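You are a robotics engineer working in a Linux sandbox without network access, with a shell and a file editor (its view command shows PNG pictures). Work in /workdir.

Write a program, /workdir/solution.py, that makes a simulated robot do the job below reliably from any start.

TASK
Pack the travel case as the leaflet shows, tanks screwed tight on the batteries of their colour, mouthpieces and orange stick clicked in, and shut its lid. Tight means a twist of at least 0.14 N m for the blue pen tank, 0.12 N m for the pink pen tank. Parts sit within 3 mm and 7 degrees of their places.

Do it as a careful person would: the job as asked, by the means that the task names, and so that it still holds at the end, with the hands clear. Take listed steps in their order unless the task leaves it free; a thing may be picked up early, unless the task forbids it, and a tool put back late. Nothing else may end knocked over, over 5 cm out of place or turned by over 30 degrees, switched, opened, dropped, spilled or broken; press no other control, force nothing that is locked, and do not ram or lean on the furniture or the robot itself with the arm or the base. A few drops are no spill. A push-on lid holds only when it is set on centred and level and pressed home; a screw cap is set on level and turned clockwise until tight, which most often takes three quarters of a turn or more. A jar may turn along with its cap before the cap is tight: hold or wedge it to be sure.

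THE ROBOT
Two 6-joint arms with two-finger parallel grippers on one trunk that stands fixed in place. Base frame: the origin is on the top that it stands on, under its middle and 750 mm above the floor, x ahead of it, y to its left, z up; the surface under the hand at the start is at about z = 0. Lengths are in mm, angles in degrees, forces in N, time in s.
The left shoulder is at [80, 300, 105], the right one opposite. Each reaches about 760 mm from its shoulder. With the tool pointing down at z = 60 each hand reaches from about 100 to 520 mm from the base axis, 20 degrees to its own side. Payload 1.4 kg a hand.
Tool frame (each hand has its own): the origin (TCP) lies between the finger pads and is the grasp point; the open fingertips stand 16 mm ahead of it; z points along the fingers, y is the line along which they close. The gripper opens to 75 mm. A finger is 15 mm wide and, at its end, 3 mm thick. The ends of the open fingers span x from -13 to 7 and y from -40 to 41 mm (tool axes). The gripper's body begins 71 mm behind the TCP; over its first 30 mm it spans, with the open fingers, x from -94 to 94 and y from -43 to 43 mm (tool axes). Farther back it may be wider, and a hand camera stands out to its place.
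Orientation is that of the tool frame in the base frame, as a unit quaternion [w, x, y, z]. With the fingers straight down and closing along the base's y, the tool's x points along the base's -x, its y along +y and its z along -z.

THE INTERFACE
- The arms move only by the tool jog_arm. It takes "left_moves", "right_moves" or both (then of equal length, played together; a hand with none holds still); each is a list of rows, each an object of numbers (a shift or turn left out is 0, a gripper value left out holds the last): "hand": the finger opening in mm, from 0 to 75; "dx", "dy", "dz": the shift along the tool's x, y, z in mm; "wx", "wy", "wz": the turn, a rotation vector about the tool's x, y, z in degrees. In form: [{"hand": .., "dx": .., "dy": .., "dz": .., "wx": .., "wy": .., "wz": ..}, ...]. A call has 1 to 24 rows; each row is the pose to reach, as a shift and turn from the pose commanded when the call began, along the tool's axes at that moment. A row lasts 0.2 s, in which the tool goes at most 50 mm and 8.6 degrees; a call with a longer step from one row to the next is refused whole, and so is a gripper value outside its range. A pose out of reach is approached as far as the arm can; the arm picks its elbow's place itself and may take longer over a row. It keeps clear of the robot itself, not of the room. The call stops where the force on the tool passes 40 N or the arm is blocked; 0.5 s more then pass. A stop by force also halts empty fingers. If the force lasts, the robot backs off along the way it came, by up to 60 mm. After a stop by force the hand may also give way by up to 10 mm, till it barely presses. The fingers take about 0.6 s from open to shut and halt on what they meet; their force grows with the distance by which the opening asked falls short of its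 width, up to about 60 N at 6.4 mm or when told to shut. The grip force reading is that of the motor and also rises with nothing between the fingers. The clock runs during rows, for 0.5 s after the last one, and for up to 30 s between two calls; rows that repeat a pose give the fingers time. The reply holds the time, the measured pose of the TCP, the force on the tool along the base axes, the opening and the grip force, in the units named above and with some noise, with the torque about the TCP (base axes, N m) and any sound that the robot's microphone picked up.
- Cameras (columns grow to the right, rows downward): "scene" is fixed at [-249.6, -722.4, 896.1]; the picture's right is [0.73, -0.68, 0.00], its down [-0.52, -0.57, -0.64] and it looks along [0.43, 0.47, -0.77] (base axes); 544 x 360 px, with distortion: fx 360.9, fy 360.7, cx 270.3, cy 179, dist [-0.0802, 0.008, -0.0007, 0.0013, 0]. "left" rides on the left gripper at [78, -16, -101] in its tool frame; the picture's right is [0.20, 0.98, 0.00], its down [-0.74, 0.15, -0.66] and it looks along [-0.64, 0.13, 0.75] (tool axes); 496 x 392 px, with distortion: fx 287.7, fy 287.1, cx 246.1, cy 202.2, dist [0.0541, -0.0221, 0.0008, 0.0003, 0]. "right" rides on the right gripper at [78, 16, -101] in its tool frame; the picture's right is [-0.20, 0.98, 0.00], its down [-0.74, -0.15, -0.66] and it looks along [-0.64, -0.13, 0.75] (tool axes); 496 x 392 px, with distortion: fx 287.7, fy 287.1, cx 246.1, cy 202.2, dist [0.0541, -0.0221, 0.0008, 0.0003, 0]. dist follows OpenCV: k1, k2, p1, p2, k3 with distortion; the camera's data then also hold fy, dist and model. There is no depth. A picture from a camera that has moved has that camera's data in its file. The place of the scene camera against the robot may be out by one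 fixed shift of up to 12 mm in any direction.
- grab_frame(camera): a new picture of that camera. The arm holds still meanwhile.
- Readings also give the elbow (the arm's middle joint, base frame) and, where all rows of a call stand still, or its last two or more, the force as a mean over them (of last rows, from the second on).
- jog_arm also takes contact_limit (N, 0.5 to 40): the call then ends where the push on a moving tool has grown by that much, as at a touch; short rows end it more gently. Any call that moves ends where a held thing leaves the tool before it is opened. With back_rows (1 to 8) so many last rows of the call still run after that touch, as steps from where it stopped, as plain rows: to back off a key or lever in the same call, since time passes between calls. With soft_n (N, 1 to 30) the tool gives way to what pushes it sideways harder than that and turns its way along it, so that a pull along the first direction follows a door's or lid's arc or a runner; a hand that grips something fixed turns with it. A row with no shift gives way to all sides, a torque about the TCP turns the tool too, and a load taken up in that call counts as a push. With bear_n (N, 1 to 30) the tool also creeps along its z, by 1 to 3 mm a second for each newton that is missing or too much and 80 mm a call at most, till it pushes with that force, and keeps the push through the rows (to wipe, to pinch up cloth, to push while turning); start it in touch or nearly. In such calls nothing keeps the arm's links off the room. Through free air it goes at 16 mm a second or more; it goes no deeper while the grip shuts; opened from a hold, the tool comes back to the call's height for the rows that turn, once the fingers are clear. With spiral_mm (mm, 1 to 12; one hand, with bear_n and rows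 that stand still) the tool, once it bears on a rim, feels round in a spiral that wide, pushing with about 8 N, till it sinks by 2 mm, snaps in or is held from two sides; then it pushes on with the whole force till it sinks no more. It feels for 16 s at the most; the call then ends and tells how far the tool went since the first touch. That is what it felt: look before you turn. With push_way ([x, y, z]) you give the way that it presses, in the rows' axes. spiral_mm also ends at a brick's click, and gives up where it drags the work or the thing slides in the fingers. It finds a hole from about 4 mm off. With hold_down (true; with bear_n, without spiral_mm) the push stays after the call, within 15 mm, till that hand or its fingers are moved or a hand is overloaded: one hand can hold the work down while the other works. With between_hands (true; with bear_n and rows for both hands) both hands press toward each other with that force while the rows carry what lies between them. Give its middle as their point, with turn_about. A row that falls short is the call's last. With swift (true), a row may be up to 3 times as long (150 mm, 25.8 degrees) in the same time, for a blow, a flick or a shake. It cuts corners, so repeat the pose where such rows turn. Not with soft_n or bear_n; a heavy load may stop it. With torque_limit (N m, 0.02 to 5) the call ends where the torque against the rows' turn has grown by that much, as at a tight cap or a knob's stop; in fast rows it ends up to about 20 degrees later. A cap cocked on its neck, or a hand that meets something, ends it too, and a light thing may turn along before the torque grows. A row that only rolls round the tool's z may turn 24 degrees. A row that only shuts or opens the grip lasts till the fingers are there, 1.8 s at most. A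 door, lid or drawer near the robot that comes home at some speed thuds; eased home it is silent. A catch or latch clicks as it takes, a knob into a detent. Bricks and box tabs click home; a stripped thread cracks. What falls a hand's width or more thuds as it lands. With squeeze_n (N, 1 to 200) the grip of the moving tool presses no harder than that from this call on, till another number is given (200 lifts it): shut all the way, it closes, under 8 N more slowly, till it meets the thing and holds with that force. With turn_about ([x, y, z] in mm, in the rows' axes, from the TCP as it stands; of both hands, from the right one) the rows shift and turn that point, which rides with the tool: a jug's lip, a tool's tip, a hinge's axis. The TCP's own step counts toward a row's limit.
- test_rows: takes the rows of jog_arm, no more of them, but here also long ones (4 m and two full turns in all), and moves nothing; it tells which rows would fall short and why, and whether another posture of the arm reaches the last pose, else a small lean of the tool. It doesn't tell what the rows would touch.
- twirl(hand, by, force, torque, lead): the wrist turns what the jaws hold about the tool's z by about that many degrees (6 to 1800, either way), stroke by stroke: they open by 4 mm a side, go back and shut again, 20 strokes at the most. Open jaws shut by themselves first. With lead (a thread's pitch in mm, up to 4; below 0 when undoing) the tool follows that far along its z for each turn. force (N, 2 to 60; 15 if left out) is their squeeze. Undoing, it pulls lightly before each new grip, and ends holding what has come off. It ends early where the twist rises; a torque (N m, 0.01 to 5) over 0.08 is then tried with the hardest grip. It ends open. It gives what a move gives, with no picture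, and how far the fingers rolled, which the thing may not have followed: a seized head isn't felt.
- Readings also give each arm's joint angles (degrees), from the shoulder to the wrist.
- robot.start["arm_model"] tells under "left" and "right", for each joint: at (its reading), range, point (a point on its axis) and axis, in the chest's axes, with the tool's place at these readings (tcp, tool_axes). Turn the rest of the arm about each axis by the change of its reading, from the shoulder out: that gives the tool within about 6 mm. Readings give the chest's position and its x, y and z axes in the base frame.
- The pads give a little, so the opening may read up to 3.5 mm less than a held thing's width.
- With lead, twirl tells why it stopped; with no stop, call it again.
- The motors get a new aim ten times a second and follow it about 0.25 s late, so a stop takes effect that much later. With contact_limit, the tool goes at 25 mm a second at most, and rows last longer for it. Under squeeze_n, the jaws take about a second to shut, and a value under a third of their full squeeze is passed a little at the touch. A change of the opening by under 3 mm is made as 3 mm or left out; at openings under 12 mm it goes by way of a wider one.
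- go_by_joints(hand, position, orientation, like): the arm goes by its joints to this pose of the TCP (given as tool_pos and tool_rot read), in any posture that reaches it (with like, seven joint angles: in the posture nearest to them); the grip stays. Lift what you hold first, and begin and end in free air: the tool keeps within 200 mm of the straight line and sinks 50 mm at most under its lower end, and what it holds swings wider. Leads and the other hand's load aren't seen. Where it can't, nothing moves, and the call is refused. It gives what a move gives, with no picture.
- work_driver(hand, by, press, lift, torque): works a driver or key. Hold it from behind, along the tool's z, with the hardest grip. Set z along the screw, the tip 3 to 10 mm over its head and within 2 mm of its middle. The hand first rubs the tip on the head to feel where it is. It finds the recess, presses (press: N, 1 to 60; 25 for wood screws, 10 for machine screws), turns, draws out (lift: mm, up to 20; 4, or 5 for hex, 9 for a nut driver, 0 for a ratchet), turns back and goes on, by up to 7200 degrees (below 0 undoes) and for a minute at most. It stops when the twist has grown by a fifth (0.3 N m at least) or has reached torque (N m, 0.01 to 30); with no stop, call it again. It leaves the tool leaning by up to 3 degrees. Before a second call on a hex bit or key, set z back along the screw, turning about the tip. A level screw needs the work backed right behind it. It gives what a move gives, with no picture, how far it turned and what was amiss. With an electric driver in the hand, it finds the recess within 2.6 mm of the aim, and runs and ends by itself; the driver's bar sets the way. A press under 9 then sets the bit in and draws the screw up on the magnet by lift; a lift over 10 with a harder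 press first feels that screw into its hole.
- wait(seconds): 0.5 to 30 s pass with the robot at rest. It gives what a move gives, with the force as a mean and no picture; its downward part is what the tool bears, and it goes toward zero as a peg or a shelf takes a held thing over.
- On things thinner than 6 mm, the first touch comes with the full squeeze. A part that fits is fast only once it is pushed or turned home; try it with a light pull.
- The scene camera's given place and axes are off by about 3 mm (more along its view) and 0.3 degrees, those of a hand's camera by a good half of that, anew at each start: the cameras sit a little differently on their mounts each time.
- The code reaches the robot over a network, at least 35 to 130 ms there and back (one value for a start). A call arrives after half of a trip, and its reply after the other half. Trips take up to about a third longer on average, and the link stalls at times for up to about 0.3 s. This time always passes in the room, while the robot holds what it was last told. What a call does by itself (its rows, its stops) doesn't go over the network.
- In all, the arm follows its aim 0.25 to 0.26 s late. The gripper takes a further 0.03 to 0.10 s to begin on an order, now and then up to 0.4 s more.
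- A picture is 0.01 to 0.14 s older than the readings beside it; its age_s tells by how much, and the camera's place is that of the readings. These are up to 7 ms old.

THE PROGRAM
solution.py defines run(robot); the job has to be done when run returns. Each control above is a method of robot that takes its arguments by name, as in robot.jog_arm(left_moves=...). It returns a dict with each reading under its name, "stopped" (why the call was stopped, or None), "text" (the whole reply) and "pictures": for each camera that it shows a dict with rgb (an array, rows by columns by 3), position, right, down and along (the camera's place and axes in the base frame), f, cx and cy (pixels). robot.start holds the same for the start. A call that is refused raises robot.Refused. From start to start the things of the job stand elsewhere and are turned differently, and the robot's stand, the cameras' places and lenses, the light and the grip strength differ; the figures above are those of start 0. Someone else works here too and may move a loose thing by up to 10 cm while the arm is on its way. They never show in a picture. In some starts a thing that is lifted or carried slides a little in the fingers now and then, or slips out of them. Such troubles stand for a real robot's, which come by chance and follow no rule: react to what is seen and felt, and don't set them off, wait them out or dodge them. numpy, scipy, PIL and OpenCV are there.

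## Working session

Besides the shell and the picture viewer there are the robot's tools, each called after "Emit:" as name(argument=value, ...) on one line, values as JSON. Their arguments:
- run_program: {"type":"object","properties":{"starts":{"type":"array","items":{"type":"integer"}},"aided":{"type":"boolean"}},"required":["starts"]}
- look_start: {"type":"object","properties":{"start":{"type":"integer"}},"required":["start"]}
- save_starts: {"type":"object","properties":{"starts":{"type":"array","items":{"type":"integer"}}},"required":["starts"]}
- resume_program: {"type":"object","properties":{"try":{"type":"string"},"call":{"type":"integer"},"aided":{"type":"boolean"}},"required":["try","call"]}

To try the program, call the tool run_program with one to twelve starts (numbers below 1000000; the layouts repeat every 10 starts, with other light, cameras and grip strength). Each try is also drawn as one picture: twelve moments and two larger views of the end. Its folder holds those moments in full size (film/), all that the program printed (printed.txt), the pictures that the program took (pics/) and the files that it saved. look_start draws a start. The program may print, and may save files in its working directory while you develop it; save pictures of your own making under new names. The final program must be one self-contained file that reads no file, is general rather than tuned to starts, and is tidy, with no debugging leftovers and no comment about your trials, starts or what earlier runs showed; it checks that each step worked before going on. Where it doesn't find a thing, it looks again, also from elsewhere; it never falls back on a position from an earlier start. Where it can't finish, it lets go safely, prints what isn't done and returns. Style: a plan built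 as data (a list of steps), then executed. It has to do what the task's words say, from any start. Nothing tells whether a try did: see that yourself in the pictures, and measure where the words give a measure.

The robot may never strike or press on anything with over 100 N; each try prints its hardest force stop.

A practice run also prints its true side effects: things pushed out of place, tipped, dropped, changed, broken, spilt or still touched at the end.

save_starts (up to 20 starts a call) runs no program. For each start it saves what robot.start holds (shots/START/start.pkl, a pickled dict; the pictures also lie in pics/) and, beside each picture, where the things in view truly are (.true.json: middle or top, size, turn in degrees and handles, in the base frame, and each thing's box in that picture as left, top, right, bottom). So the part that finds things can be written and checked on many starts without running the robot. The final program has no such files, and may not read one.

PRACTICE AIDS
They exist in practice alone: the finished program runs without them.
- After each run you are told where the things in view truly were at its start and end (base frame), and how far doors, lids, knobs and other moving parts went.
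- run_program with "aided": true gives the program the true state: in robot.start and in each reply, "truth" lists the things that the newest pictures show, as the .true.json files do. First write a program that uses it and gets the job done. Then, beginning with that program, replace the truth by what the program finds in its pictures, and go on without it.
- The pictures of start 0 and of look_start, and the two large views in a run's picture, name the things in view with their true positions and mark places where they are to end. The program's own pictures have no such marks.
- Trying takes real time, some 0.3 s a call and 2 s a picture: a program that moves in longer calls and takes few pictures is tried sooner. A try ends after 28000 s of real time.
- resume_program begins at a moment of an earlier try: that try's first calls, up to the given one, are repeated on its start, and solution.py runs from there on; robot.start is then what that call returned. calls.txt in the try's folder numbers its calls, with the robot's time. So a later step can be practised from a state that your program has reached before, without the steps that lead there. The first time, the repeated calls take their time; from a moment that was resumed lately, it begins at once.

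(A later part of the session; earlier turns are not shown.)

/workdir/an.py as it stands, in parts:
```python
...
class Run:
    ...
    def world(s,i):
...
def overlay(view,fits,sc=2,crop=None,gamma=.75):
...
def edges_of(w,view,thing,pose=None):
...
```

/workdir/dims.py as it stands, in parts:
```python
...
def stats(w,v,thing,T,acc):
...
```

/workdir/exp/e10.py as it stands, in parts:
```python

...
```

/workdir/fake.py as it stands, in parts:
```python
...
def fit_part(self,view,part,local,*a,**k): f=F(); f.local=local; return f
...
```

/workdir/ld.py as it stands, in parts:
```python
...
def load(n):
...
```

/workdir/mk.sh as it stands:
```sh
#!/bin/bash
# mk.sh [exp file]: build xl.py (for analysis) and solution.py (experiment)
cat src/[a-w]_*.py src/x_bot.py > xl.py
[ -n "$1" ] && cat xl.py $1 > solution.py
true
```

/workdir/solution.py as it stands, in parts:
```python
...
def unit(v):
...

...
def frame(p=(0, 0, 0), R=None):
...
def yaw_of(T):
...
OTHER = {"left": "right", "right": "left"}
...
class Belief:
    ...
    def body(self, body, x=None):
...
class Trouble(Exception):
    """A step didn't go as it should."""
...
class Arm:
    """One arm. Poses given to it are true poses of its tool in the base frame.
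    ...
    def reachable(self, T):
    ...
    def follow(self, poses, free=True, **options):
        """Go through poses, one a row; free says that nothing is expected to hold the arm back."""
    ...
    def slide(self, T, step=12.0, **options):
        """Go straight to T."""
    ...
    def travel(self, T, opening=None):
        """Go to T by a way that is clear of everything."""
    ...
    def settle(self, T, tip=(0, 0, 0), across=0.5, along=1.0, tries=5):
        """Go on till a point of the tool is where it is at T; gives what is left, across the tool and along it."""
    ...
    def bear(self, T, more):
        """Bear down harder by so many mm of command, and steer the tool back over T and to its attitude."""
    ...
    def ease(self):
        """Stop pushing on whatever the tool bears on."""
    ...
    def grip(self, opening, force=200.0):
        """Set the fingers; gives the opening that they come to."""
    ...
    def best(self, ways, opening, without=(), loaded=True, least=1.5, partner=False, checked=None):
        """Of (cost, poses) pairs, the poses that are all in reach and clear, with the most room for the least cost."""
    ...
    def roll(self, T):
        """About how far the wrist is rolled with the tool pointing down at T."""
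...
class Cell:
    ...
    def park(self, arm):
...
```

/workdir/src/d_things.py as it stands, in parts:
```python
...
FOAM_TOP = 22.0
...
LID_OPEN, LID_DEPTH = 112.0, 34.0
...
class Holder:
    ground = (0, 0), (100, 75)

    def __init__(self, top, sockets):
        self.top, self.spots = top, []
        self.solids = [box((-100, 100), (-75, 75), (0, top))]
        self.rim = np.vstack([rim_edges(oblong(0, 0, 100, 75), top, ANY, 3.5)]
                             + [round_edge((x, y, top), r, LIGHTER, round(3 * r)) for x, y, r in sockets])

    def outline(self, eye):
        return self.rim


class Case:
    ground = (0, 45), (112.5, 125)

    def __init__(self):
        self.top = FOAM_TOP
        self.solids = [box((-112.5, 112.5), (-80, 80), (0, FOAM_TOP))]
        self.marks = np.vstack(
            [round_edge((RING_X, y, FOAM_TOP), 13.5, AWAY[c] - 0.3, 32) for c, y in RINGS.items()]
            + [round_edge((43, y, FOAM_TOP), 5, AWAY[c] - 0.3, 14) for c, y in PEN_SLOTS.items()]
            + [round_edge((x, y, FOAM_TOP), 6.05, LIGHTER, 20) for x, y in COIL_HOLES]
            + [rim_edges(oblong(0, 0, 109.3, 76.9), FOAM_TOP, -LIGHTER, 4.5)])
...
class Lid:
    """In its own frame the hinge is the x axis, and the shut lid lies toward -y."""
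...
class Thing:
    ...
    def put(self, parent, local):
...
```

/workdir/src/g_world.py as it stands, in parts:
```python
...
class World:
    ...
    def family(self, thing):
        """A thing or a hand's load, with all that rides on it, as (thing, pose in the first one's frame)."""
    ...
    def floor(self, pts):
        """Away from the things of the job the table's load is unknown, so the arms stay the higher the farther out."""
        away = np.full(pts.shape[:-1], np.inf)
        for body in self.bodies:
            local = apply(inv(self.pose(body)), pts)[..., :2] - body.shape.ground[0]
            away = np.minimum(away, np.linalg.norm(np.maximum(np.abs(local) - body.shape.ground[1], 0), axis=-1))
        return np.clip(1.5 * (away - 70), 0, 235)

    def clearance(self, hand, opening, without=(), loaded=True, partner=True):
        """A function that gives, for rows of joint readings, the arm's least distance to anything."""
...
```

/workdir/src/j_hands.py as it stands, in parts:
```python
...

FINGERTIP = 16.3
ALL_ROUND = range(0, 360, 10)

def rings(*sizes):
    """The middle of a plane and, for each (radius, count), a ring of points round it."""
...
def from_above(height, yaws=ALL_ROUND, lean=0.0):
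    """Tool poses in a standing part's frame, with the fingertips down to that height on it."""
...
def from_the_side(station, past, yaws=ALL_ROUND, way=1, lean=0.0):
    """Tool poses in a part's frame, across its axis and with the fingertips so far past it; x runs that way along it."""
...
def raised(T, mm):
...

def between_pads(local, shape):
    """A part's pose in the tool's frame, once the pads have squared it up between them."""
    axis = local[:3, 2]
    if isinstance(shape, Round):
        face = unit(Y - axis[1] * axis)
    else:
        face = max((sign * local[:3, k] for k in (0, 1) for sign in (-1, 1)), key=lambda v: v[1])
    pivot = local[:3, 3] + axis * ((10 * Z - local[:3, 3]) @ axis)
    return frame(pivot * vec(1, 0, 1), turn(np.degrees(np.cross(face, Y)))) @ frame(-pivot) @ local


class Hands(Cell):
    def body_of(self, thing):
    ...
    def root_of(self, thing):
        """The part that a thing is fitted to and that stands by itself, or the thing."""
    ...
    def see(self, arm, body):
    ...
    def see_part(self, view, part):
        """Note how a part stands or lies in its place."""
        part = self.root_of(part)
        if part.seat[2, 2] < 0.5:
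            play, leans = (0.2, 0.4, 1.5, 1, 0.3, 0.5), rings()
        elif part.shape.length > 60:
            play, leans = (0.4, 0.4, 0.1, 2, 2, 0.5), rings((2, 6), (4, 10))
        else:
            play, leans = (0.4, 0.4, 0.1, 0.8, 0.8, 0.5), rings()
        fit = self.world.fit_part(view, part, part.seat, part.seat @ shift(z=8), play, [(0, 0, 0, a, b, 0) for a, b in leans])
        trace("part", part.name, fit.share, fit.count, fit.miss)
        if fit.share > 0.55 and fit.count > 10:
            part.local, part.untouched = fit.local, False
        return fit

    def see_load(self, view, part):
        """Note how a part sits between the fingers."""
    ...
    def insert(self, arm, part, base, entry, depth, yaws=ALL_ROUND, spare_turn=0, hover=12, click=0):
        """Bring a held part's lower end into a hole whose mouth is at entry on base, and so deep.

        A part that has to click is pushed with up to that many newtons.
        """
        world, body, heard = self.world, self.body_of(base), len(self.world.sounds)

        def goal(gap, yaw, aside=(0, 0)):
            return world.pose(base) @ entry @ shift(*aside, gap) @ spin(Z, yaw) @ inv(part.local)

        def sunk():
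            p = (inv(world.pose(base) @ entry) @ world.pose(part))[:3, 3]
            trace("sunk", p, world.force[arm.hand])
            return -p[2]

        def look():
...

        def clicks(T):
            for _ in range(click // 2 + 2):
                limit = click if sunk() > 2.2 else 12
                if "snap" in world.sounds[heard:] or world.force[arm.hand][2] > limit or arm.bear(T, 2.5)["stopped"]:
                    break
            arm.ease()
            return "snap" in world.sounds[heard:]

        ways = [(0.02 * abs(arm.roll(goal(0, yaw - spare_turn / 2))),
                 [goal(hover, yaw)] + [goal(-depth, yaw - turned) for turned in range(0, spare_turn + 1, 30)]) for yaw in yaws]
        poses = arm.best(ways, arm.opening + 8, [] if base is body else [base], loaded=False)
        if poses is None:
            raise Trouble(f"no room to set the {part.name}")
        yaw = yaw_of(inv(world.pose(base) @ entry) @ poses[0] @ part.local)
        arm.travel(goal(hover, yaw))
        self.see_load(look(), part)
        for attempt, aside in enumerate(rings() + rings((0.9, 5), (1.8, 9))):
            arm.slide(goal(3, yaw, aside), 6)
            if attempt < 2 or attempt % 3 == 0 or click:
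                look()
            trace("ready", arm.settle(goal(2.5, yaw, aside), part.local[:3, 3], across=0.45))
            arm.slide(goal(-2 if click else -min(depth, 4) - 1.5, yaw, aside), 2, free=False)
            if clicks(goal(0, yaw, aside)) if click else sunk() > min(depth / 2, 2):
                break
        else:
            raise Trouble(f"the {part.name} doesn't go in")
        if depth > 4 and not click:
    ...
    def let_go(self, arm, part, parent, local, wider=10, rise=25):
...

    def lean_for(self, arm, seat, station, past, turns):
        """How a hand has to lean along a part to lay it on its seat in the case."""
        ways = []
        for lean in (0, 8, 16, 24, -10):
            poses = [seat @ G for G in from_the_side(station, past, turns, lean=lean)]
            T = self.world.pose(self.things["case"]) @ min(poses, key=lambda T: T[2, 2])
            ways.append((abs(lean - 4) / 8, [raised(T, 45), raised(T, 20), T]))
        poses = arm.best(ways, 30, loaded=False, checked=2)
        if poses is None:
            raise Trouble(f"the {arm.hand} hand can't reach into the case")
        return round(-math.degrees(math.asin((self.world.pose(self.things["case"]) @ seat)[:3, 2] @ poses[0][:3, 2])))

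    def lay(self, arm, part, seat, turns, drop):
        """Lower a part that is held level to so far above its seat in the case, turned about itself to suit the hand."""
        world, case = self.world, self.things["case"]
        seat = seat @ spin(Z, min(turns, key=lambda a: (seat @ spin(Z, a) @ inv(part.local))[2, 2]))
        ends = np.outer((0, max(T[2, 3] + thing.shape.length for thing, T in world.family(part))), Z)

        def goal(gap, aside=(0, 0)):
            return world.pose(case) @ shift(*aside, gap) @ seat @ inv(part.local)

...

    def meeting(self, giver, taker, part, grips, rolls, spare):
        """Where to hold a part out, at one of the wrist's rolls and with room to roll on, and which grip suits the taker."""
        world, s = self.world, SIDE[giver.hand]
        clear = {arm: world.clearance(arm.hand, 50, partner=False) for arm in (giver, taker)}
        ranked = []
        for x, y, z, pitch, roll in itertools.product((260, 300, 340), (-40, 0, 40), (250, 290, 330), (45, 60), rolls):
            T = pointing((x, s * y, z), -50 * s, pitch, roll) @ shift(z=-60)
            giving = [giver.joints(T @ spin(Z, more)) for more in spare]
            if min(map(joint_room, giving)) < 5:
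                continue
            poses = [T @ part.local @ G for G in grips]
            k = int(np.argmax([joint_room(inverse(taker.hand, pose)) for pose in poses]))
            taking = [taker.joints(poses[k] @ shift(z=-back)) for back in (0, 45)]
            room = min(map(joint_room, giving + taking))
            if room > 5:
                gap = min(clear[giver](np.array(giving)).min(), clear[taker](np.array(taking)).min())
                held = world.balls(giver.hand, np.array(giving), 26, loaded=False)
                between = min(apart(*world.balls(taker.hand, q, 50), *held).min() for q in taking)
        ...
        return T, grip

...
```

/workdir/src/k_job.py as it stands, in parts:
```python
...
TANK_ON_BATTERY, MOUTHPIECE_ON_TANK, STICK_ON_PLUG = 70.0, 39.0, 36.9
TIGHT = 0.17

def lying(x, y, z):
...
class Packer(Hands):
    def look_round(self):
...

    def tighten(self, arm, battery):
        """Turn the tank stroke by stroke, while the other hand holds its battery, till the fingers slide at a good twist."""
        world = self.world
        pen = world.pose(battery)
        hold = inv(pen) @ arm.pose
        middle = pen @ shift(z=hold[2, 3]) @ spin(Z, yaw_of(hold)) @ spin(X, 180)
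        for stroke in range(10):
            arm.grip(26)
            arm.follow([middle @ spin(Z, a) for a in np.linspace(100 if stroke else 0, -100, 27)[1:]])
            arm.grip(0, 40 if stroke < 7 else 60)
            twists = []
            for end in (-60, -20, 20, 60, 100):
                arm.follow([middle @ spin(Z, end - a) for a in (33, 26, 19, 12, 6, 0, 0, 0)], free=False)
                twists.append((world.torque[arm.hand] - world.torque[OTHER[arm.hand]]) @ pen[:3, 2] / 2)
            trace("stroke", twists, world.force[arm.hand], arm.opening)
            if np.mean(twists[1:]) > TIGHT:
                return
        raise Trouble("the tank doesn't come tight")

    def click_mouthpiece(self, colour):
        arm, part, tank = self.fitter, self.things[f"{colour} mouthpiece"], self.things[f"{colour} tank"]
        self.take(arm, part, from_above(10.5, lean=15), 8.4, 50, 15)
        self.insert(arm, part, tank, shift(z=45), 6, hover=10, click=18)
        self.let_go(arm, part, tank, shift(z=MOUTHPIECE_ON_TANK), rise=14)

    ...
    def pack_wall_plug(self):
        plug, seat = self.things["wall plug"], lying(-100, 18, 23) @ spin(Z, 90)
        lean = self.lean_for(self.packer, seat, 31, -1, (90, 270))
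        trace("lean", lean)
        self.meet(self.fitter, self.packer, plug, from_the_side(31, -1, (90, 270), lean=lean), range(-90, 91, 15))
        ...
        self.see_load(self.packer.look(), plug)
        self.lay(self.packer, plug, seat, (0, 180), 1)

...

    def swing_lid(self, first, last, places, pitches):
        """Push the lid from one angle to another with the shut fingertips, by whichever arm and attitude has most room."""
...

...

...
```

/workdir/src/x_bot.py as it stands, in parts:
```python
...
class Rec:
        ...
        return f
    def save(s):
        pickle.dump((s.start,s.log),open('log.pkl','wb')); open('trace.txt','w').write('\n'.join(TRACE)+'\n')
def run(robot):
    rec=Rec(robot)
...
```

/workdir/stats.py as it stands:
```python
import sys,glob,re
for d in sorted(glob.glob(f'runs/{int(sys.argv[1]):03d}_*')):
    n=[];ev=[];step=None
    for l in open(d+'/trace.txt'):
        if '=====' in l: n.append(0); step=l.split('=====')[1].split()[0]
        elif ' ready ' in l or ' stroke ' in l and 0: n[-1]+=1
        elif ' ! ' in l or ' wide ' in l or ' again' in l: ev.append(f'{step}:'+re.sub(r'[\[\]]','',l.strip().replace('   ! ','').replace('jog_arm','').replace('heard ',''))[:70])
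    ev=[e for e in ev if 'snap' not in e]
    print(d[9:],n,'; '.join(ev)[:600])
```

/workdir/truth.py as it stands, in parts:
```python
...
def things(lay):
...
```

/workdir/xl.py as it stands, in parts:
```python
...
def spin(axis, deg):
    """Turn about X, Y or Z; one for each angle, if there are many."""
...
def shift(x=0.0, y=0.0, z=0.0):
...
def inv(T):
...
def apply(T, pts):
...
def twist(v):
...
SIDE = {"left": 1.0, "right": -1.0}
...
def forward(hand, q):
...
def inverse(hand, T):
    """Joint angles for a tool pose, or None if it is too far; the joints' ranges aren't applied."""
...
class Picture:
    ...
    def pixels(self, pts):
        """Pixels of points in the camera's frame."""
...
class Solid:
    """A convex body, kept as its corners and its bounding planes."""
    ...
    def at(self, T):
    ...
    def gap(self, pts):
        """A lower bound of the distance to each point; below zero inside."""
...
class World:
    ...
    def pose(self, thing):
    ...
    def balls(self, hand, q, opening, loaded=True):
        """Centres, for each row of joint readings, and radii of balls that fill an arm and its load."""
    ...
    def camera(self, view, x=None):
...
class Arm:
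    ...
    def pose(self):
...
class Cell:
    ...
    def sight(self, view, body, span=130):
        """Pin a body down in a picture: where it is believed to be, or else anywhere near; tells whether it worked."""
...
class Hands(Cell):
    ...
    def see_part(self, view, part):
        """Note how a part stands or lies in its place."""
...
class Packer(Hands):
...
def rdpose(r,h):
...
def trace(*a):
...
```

```bash
cd /workdir; cat > scan.py <<'E'
import sys,glob,re,pickle,numpy as np
for d in sorted(glob.glob(f'runs/{int(sys.argv[1]):03d}_*')):
    st,log=pickle.load(open(d+'/log.pkl','rb')); seen={}; ev=[]
    for i,e in enumerate(log):
        for t in e[2].get('truth',[]) if e[0]=='grab_frame' else []:
            if t['name'] in('travel case','pen parts holder','refill holder','travel case leaflet','green towel','blue staff t-shirt'):
                p=np.array(t['centre'][:2]+[t.get('yaw',0)])
                if t['name'] in seen and np.abs(p-seen[t['name']]).max()>1.5: ev.append(f"{i} {t['name']} {p-seen[t['name']]}")
                if t['name'] not in seen or np.abs(p-seen[t['name']]).max()>1.5: seen[t['name']]=p
    for l in open(d+'/trace.txt'):
        if ' load ' in l:
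            v=[float(x) for x in re.findall(r'-?\d+\.\d+',l)]
            if 'wall plug' not in l and (v[0]<.6 or np.abs(v[1:4]).max()>1.0 or np.abs(v[4:7]).max()>2.5): ev.append(l.split(']')[0].replace('load ',''))
    print(d[9:],'; '.join(ev)[:500])
E
python3 scan.py 23; python3 scan.py 22; python3 - <<'E'
import pickle
st,log=pickle.load(open('runs/022_start0/log.pkl','rb'))
print([t for e in log for t in e[2].get('truth',[]) if 'leaflet' in t['name']][0])
E
```

```text
start10 377 pink battery 0.70 105 [-0.54 0.04 -1.03 -0.00 0.48 0.26
start11 402 pink battery 0.82 133 [-0.30 -0.01 -1.02 0.00 -0.15 0.32; 405 pink battery 0.75 123 [-0.33 0.18 -1.08 -0.02 -0.30 -0.07; 407 pink battery 0.75 123 [-0.34 0.31 -1.03 -0.04 -0.45 -0.11; 411 pink battery 0.90 57 [-0.26 0.04 -1.11 -0.01 -0.12 0.14; 445 blue battery 0.92 153 [-0.19 0.02 -1.09 -0.01 -0.46 0.14; 448 blue battery 0.88 146 [-0.15 -0.01 -1.15 0.00 -0.37 0.08; 450 blue battery 0.90 149 [-0.17 0.04 -1.13 -0.01 -0.46 0.08; 457 blue battery 1.00 63 [-0.10 0.04 -1.14 -0.01 -0.26 0.10
start12 172 blue battery 0.90 114 [-1.26 0.05 -0.48 -0.09 -0.13 0.01
start13 291 pink battery 0.95 125 [-1.02 -0.08 -0.16 0.35 0.49 -0.04; 403 pink battery 0.87 145 [-0.55 0.06 -1.03 -0.01 -0.21 0.22; 415 pink battery 0.93 63 [-0.52 0.01 -1.05 -0.00 -0.14 0.27
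start14 
start15 427 pink battery 0.73 109 [0.85 0.14 -0.03 0.00 3.11 1.29
start16 
start17 421 pink battery 0.68 89 [-0.69 -0.14 -0.07 0.01 2.77 0.29; 423 pink battery 0.78 112 [-0.61 -0.34 0.02 0.01 2.96 0.42; 430 pink battery 0.85 47 [-0.72 -0.00 -0.08 0.01 2.77 0.16
start18 424 pink battery 0.75 110 [0.55 0.28 -0.44 -0.03 3.20 1.09; 432 pink battery 0.84 51 [-0.76 0.06 -0.16 -0.01 2.93 0.25
start19 396 pink battery 0.82 124 [-0.80 0.04 -1.45 -0.00 0.23 0.18; 399 pink battery 0.67 100 [-0.38 0.15 -1.21 -0.01 2.04 0.34; 401 pink battery 0.69 104 [0.01 0.60 -1.60 -0.05 3.02 0.98; 409 pink battery 0.83 52 [-1.05 0.02 -1.51 -0.00 2.41 0.24
start0 51 travel case leaflet [ 8. -4.  2.]
{'name': 'travel case leaflet', 'centre': [514.0, 103.0, 133.0], 'size': [420.0, 193.0, 265.0], 'yaw': -94.0, 'tilt': 0, 'foot_top_z': [0.0, 265.0]}
```

```bash
cd /workdir
cat > near.py <<'E'
from an import *
import sys
for d in sorted(glob.glob(f'runs/{int(sys.argv[1]):03d}_*')):
    s=int(d.split('start')[1]); r=Run(sys.argv[1],s)
    L=[t for e in r.log for t in e[2].get('truth',[]) if 'leaflet' in t['name']]
    if not L: print(s,'none'); continue
    T=shift(*L[0]['centre'][:2])@spin(Z,L[0]['yaw'])
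    S=Solid([(x,y,z) for x in(-210,210) for y,z in((-96,0),(96,0),(35,265),(-96,12))]).at(T)
    steps={int(l.split()[0]):l.split()[2] for l in open(d+'/trace.txt') if ' =====' in l and l[0].isdigit()}
    w=World(r.st); last=r.st; res={}; step='-'
    w.belief.x=r.log[r.pics[-1]][3]['x']
    for i,e in enumerate(r.log):
        step=steps.get(i,step)
        if e[0]!='jog_arm': continue
        for h in SIDE:
            rows=e[1].get(h+'_moves')
            if not rows: continue
            Q=[inverse(h,rdpose(last,h)@twist([x.get(a,0) for a in('dx','dy','dz','wx','wy','wz')])) for x in rows]
            Q=[q for q in Q if q is not None]
            c,rad=w.balls(h,np.array(Q),e[2][h+'_gripper_width'],False)
            g=(S.gap(c)-rad).min(); res[step,h[0]]=min(res.get((step,h[0]),999),g)
        last=e[2]
    print(s,L[0]['centre'][:2],[(a+b,int(g)) for (a,b),g in sorted(res.items(),key=lambda t:t[1])[:5]])
E
./mk.sh exp/e10.py; python3 near.py 22; python3 near.py 23
```

```text
0 [514.0, 103.0] [('-l', -16), ('-r', 152)]
10 [514.0, 103.0] [('17l', 7), ('-l', 50), ('11r', 106), ('12r', 109), ('10r', 109)]
11 [485.0, 68.0] [('-l', 55), ('-r', 66), ('7l', 110), ('8l', 141), ('0l', 147)]
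12 none
13 none
14 none
15 [483.0, 61.0] [('-l', 69), ('7l', 123), ('8r', 133), ('-r', 141), ('0l', 153)]
16 [480.0, 131.0] [('-l', 86), ('1l', 155), ('0l', 155), ('-r', 157), ('1r', 166)]
17 none
18 none
19 [465.0, 88.0] [('-l', 12), ('9r', 54), ('17r', 56), ('10r', 62), ('11r', 63)]
```

```bash
cd /workdir; python3 - <<'E'
from an import *
ims=[]
for s,k in ((17,526),(17,543),(10,481)):
    r=Run(23,s)
    j=[i for i in r.pics if i<=k][-1]
    w,v=r.world(j); c=Packer.__new__(Packer); c.world=w; c.things=w.things
    c.sight(v,w.things['pen parts holder']); c.see_part(v,w.things['wall plug'])
    Es=[edges_of(w,v,w.things[n]) for n in ('wall plug','stick')]
    uv=v.pic.pixels(apply(inv(w.camera(v))@w.pose(w.things['wall plug']),46*Z)).astype(int)
    ims.append(overlay(v,Es,4,(uv[0]-50,uv[1]-60,uv[0]+50,uv[1]+70)))
    print([(t['name'],t['centre'],t['yaw'],t['size']) for t in r.log[j][2]['truth'] if 'wall' in t['name'] or 'stick' in t['name']])
cv2.imwrite('v/a.png',cv2.cvtColor(np.hstack(ims),cv2.COLOR_RGB2BGR))
E
```

```text
[('white wall plug', [197.0, -290.0, 27.0], -2.0, [22.0, 30.0, 46.0]), ('orange charging stick', [198.0, -291.0, 83.0], -3.0, [10.0, 18.0, 38.0])]
[('white wall plug', [197.0, -290.0, 27.0], -2.0, [22.0, 30.0, 46.0]), ('orange charging stick', [199.0, -288.0, 73.0], -3.0, [10.0, 18.0, 38.0])]
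[('white wall plug', [192.0, -17.0, 27.0], 178.0, [22.0, 30.0, 46.0])]
```

View /workdir/v/a.png

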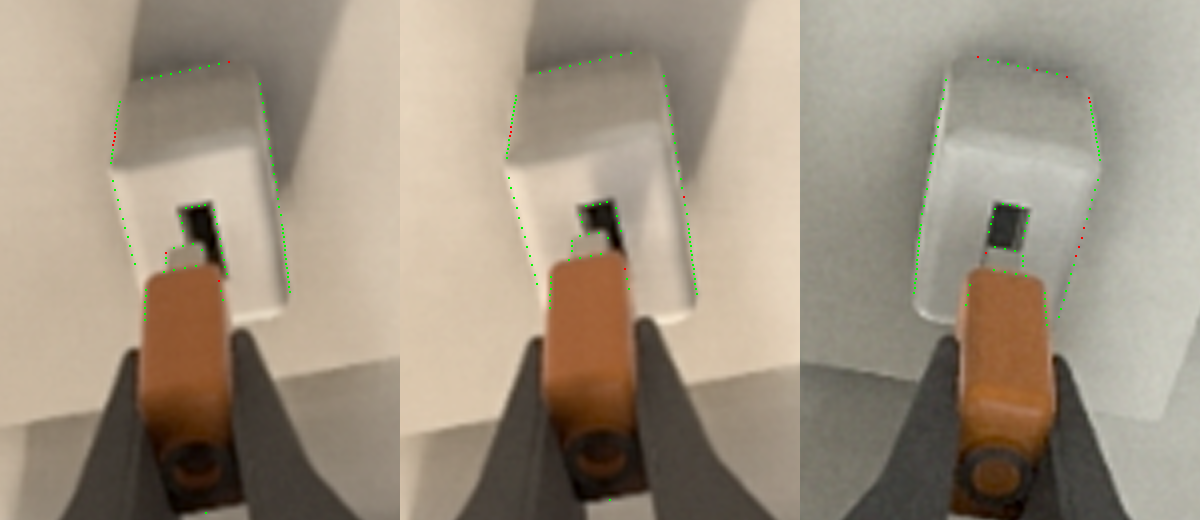

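```bash
cd /workdir; cat > lag.py <<'E'
from an import *
import sys
from scipy.optimize import least_squares
def data(r,h):
    C=rdpose(r.st,h); q0=inverse(h,C); out=[]
    for i,e in enumerate(r.log):
        if e[0]!='jog_arm' or h+'_moves' not in e[1]: continue
        rows=e[1][h+'_moves']; Cn=C@twist([rows[-1].get(a,0) for a in('dx','dy','dz','wx','wy','wz')])
        if e[2]['stopped'] or any('reach' in k for k in e[2]): break
        q=inverse(h,rdpose(e[2],h)); out.append((i,C,Cn,q0,q,len(rows),np.linalg.norm(e[2][h+'_force']))); C,q0=Cn,q
    return out
if __name__=='__main__':
  for s in (10,11,15,17,18):
    r=Run(23,s)
    for h in SIDE:
        D=data(r,h)
        f=lambda v:np.concatenate([inverse(h,twist(v)@d[2])-d[4] for d in D[::3]])
        E=twist(least_squares(f,np.zeros(6),loss='soft_l1',f_scale=.3).x)
        S=[d for d in D if d[5]<=2 and d[6]<4 and 0.05<np.linalg.norm((d[2]-d[1])[:3,3])<6]
        lag=np.array([inverse(h,E@d[2])-d[4] for d in S]); want=np.array([inverse(h,E@d[2])-d[3] for d in S])
        t=np.tanh(want/.5); d_=(lag*t).sum(0)/(t*t).sum(0); res=lag-d_*t
        cart=np.array([(forward(h,d[4]+x)-forward(h,d[4]))[:3,3] for d,x in zip(S,res)])
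        print(s,h,len(S),'d',d_,'res',res.std(0),'mm',cart.std(0))
E
python3 lag.py
```

```text
10 left 49 d [0.25 0.3  0.43 0.41 0.27 0.27] res [0.1  0.14 0.23 0.19 0.11 0.13] mm [0.5  0.63 1.09]
10 right 71 d [0.2  0.37 0.41 0.34 0.37 0.35] res [0.11 0.14 0.1  0.14 0.09 0.09] mm [0.41 0.34 0.35]
11 left 65 d [0.22 0.42 0.43 0.34 0.32 0.38] res [0.09 0.15 0.18 0.15 0.11 0.09] mm [0.51 0.68 1.02]
11 right 61 d [0.17 0.46 0.43 0.42 0.35 0.32] res [0.09 0.15 0.16 0.15 0.08 0.08] mm [0.42 0.53 0.72]
15 left 56 d [0.16 0.3  0.28 0.09 0.22 0.32] res [0.14 0.21 0.28 0.2  0.12 0.12] mm [0.71 0.91 1.34]
15 right 63 d [0.27 0.46 0.49 0.38 0.33 0.34] res [0.16 0.14 0.14 0.17 0.11 0.12] mm [0.63 0.52 0.55]
17 left 92 d [0.28 0.54 0.5  0.48 0.4  0.44] res [0.1  0.1  0.18 0.2  0.07 0.12] mm [0.48 0.43 0.83]
17 right 138 d [0.29 0.4  0.52 0.48 0.39 0.34] res [0.15 0.17 0.13 0.12 0.09 0.14] mm [0.59 0.46 0.52]
18 left 70 d [0.34 0.52 0.53 0.51 0.38 0.41] res [0.08 0.12 0.13 0.15 0.07 0.1 ] mm [0.38 0.41 0.65]
18 right 96 d [0.27 0.4  0.44 0.5  0.39 0.31] res [0.12 0.11 0.12 0.12 0.08 0.13] mm [0.41 0.42 0.48]
```

```bash
cd /workdir; python3 - <<'E'
def edit(p,*pairs):
    s=open(p).read()
    for a,b in zip(pairs[::2],pairs[1::2]):
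        assert s.count(a)==1,(p,a,s.count(a)); s=s.replace(a,b)
    open(p,'w').write(s)
def between(p,a,b,new):
    s=open(p).read(); i=s.index(a); j=s.index(b,i+1) if b else len(s); open(p,'w').write(s[:i]+new+s[j:])
open('ed.py','w').write('''def edit(p,*pairs):
    s=open(p).read()
    for a,b in zip(pairs[::2],pairs[1::2]):
        assert s.count(a)==1,(p,a,s.count(a)); s=s.replace(a,b)
    open(p,'w').write(s)
def between(p,a,b,new):
    s=open(p).read(); i=s.index(a); j=s.index(b,i+1) if b else len(s); open(p,'w').write(s[:i]+new+s[j:])
''')
edit('src/d_things.py',"    ground = (0, 0), (100, 75)\n","    ground = 100, 75\n","    ground = (0, 45), (112.5, 125)\n","    ground = 112.5, 80\n")
edit('src/g_world.py','''            local = apply(inv(self.pose(body)), pts)[..., :2] - body.shape.ground[0]
            away = np.minimum(away, np.linalg.norm(np.maximum(np.abs(local) - body.shape.ground[1], 0), axis=-1))
        return np.clip(1.5 * (away - 70), 0, 235)''','''            local = apply(inv(self.pose(body)), pts)[..., :2]
            away = np.minimum(away, np.linalg.norm(np.maximum(np.abs(local) - body.shape.ground, 0), axis=-1))
        return np.clip(1.8 * (away - 75), 0, 245)''')
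edit('src/j_hands.py',"rings((2, 6), (4, 10))","rings((2, 6), (4, 10), (6.2, 12), (8.5, 16))")
between('src/j_hands.py',"        def clicks(T):","        ways = [(0.02 * abs(arm.roll(goal",'''        def clicks(T):
            upright = world.pose(body) @ root.seat @ inv(world.pose(root)) @ goal(0, yaw)
            for _ in range(click // 2 + 4):
                deep, force = sunk(), world.force[arm.hand][2]
                inside = deep - force / 10 > 1.5
                if "snap" in world.sounds[heard:] or deep > depth + 1.5 or force > (click if inside else 11):
                    break
                if arm.bear(upright if inside else T, 2.5)["stopped"]:
                    break
            arm.ease()
            return "snap" in world.sounds[heard:]

''')
edit('src/j_hands.py',"        world, body, heard = self.world, self.body_of(base), len(self.world.sounds)\n","        world, body, root, heard = self.world, self.body_of(base), self.root_of(base), len(self.world.sounds)\n",
 "enumerate(rings() + rings((0.9, 5), (1.8, 9))):","enumerate(2 * rings() + 2 * rings((0.7, 5)) + rings((1.4, 7))):",
 "arm.slide(goal(3, yaw, aside), 6)\n","arm.slide(goal(3, yaw, aside), 6, free=attempt == 0)\n")
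between('src/j_hands.py',"    def lay(self","    def meeting(",'''    def lay(self, arm, part, seat, turns, drop, corner=None):
        """Lower a part that is held level to so far above its seat in the case, turned about itself to suit the hand.

        A square part goes in by its corner of least x and y, which is first dipped in and slid into the pocket's.
        """
        world, case = self.world, self.things["case"]
        seat = seat @ spin(Z, min(turns, key=lambda a: (seat @ spin(Z, a) @ inv(part.local))[2, 2]))
        ends = np.outer((0, max(T[2, 3] + thing.shape.length for thing, T in world.family(part))), Z)
        clear = FOAM_TOP + part.shape.thickness / 2 - seat[2, 3]

        def goal(gap, aside=(0, 0), tilt=0):
            return world.pose(case) @ shift(*aside, gap) @ tipped(corner or 0 * Z, tilt) @ seat @ inv(part.local)

        def heights():
            off = apply(inv(world.pose(case)) @ world.pose(part), ends) - apply(seat, ends)
            trace("at", off, world.force[arm.hand])
            return off[:, 2]

        tilt, shove = (TILT, 2.5) if corner else (0, 0)
        arm.travel(goal(clear + 22))
        self.see_load(self.see(arm, case), part)
        for aside in np.array([(0, 0), (0, 0), (1, 0), (-1, 0), (0, 1), (0, -1), (2, 0), (-2, 0)]):
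            arm.slide(goal(clear + 4, aside + shove, tilt), 6)
            self.see_load(self.see(arm, case), part)
            trace("ready", arm.settle(goal(clear + 2, aside + shove, tilt), across=0.5))
            if corner:
                arm.slide(goal(clear - 3.5, aside + shove, tilt), 2, free=False)
                arm.slide(goal(clear - 3.5, aside - shove, tilt), 2, free=False)
            arm.follow([goal(clear - 4 + f * (drop + 2.5 - clear), aside - shove * (1 - 0.8 * f), tilt * max(1 - 1.5 * f, 0))
                        for f in np.linspace(0, 1, 8)], free=False)
            for _ in range(2):
                if heights().mean() > drop + 1.5:
                    arm.bear(goal(drop, aside), 2.5)
            self.see_load(self.see(arm, case), part)
            if heights().mean() < drop + 2 and heights().max() < drop + 4.5:
                break
        else:
            raise Trouble(f"the {part.name} doesn't go into its pocket")
        self.let_go(arm, part, case, seat, 8)
        fit = world.fit_part(self.see(arm, case), part, part.seat, part.seat @ shift(z=30), (2,) * 6)
        trace("lies", fit.share, fit.count, apply(fit.local, ends) - apply(seat, ends))

''')
between('src/j_hands.py',"    def lean_for(","    def lay(",'''    def lean_for(self, arm, seat, station, past, turns, corner=None):
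        """How a hand has to lean along a part to lay it on its seat in the case."""
        ways, case = [], self.world.pose(self.things["case"])
        for lean in (0, 8, 16, 24, -10):
            T = min((seat @ G for G in from_the_side(station, past, turns, lean=lean)), key=lambda T: T[2, 2])
            dipped = tipped(corner, TILT) @ T if corner else T
            ways.append((abs(lean - 4) / 8, [case @ raised(T, 45), case @ raised(dipped, 20), case @ raised(dipped, 6), case @ T]))
        poses = arm.best(ways, 30, loaded=False, checked=2)
        if poses is None:
            raise Trouble(f"the {arm.hand} hand can't reach into the case")
        return round(-math.degrees(math.asin((case @ seat)[:3, 2] @ poses[0][:3, 2])))

''')
edit('src/j_hands.py',"def between_pads(",'''def tipped(corner, tilt):
    """A turn about a corner that raises what lies toward +x and +y of it."""
    return frame(corner) @ spin(X, tilt) @ spin(Y, -tilt) @ inv(frame(corner))


def between_pads(''',"FINGERTIP = 16.3\n","FINGERTIP, TILT = 16.3, 9.0\n")
edit('src/k_job.py','''lying(-100, 18, 23) @ spin(Z, 90)
        lean = self.lean_for(self.packer, seat, 31, -1, (90, 270))''','''lying(-100, 18, 23) @ spin(Z, 90)
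        corner = -84.3, 3, 12
        lean = self.lean_for(self.packer, seat, 31, -1, (90, 270), corner)''',"seat, (0, 180), 1)","seat, (0, 180), 1, corner)","TIGHT = 0.17","TIGHT = 0.185")
between('src/k_job.py',"    def tighten(","    def click_mouthpiece(",'''    def tighten(self, arm, battery):
        """Turn the tank stroke by stroke, while the other hand holds its battery, till the fingers slide at a good twist."""
        world, twists = self.world, [0.0] * 3
        hold = inv(world.pose(battery)) @ arm.pose

        def rolled(angle):
            return world.pose(battery) @ shift(z=hold[2, 3]) @ spin(Z, yaw_of(hold)) @ spin(X, 180) @ spin(Z, angle) @ shift(3)

        angle = 0
        for stroke in range(12):
            arm.grip(26)
            self.see_load(arm.look(), battery)
            arm.follow([rolled(a) for a in np.linspace(angle, -100, 27)[1:]])
            arm.grip(0, 48 if stroke < 8 else 60)
            for angle in (-60, -20, 20, 60, 100):
                if arm.follow([rolled(angle - a) for a in (33, 26, 19, 12, 6, 0, 0, 0)], free=False)["stopped"] or arm.opening < 10:
                    break
                twists.append((world.torque[arm.hand] - world.torque[OTHER[arm.hand]]) @ world.pose(battery)[:3, 2] / 2)
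                if min(twists[-3:]) > 0.15 and np.mean(twists[-3:]) > TIGHT:
                    trace("stroke", stroke, twists[-8:])
                    return
        raise Trouble("the tank doesn't come tight")

''')
between('src/k_job.py',"    def swing_lid(",None,'''    def lower_lid(self):
        """Take the lid's side wall loosely between the fingers and bring it down till one finger lies under its rim."""
        world, lid, opening = self.world, self.things["lid"], 58

        def fork(angle, side, slope, skew, flip, back=0):
            hinged = Lid.hinged(angle)
            along = apply(spin(Z, skew) @ spin(Y, -side * slope), -side * X)
            across = flip * unit(hinged[:3, 2] - along * (along @ hinged[:3, 2]))
            rim = frame(apply(hinged, (side * 112.5, -148, 0)), np.array([np.cross(across, along), across, along]).T)
            return world.pose(self.case) @ rim @ shift(2, flip * (opening / 2 - 2), 12 - FINGERTIP - back)

        ranked, start = [], LID_OPEN - 4
        for arm in self.arms.values():
            standing = world.clearance(arm.hand, opening, partner=False)
            moving = world.clearance(arm.hand, opening, [lid], partner=False)
            for way in itertools.product((-1, 1), (30, 38, 46, 54), (-40, -20, 0, 20, 40), (-1, 1)):
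                joints = [arm.joints(fork(start, *way, 40))] + [arm.joints(fork(a, *way)) for a in (start, 85, 60, 35, 18)]
                room = min(map(joint_room, joints + [arm.joints(fork(6, *way, back)) for back in (0, 40)]))
                if room > 4:
                    gap = min(standing(joints[0])[0], moving(np.array(joints)).min())
                    ranked.append((min(room, 12) + min(gap, 20) - way[1] / 5 - abs(way[2]) / 5, gap, arm, way, room))
        _, gap, arm, way, room = max(ranked, key=lambda entry: entry[0], default=(0,) * 5)
        trace("lid", gap, arm and arm.hand, way, room, len(ranked))
        if gap < 6:
            raise Trouble("no room to take the lid")
        self.park(self.arms[OTHER[arm.hand]])
        arm.travel(fork(start, *way, 40), opening)
        arm.look()
        arm.slide(fork(start, *way), 6)
        arm.look()
        arm.follow([fork(a, *way) for a in np.r_[np.arange(start, 20, -2.5), np.arange(20, 5.9, -1)]], free=False)
        arm.look()
        outward = world.pose(self.case)[:3, 0] * way[0]
        arm.slide(frame(14 * outward) @ arm.pose, 1, free=False)
        arm.look()
        arm.slide(arm.pose @ shift(z=-40))
        lid.local = Lid.hinged(0)
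        self.park(arm)

    def press_lid(self):
        world, arm = self.world, self.packer
        top = world.pose(self.case) @ shift(0, -55, FOAM_TOP + LID_DEPTH)
        ways = [(0.02 * abs(arm.roll(top @ G)), [raised(top @ G, 30), top @ G]) for lean in (0, 15) for G in from_above(0, lean=lean)]
        above, on = arm.best(ways, 0, checked=1)
        arm.grip(0, 20)
        arm.travel(above)
        arm.slide(on, 4)
        for _ in range(14):
            trace("press", apply(inv(top) @ arm.pose, FINGERTIP * Z), world.force[arm.hand])
            if world.force[arm.hand][2] > 15 or arm.bear(on, 2.5)["stopped"]:
                break
        arm.ease()
        arm.slide(above)
        self.park(arm)

    def shut_lid(self):
        self.lower_lid()
        self.press_lid()
''')
s=open('src/x_bot.py').read()
s+='''
MOVES=[]
def _follow(self,poses,free=True,_f=Arm.follow,**o):
    q0=self.q; goal=self.reachable(poses[-1]); doubt=self.aim_doubt; r=_f(self,poses,free,**o)
    MOVES.append((len(REC[0].log),self.hand,len(poses),free,q0,goal,self.q,doubt)); return r
Arm.follow=_follow
'''
s=s.replace("def save(s):\n","def save(s):\n        pickle.dump(MOVES,open('moves.pkl','wb'))\n")
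open('src/x_bot.py','w').write(s)
E
cat > exp/e11.py <<'E'

def experiment(robot):
    c=Packer(robot); robot.world=w=c.world; T=c.things
    c.look_round()
    for t in T.values():
        if t.parent not in (None,c.case): t.put('nowhere',np.eye(4))
    c.shut_lid()
E
cat > dry.sh <<'E'
#!/bin/bash
# dry.sh pattern starts... : dry runs in scratch folders
p=$1; shift
for i in "$@"; do (mkdir -p /tmp/f$i; cd /tmp/f$i; ln -sf /workdir/{solution.py,truth.pkl,shots} .; python3 /workdir/fake.py $i; grep "$p" trace.txt) > /tmp/f$i.out 2>&1 & 
[ $(jobs -r | wc -l) -ge 2 ] && wait -n; done; wait; for i in "$@"; do cat /tmp/f$i.out | cut -c1-250 | tr '\n' ';'; echo; done
E
chmod +x dry.sh; ./mk.sh exp/e11.py; ./dry.sh " lid " 0 1 2 3 4 5 6 7 8 9
```

```text
0 calls 62 pics 18 robot s 155 cpu 5.7;45 lid 21.61 left [-1 30 0 1] 29.58 15;
1 calls 61 pics 18 robot s 145 cpu 5.8;43 lid 21.61 left [-1 30 0 1] 22.68 13;
2 calls 60 pics 18 robot s 137 cpu 5.2;44 lid 20.44 right [-1 46 0 1] 27.26 22;
3 calls 64 pics 18 robot s 147 cpu 4.6;47 lid 21.61 left [-1 30 0 1] 27.03 14;
4 calls 64 pics 18 robot s 150 cpu 6.2;47 lid 21.61 left [-1 30 0 1] 27.35 16;
5 calls 65 pics 18 robot s 157 cpu 6.3;47 lid 21.61 left [-1 30 0 1] 21.15 12;
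6 calls 61 pics 18 robot s 148 cpu 5.8;44 lid 21.61 left [-1 30 0 1] 23.22 18;
7 calls 61 pics 18 robot s 149 cpu 4.7;45 lid 22.31 left [1 46 -20 -1] 26.60 19;
8 calls 64 pics 18 robot s 150 cpu 5.3;46 lid 21.61 left [-1 30 0 1] 19.46 11;
9 calls 62 pics 18 robot s 145 cpu 5.9;45 lid 21.61 left [-1 30 0 1] 26.40 13;
```

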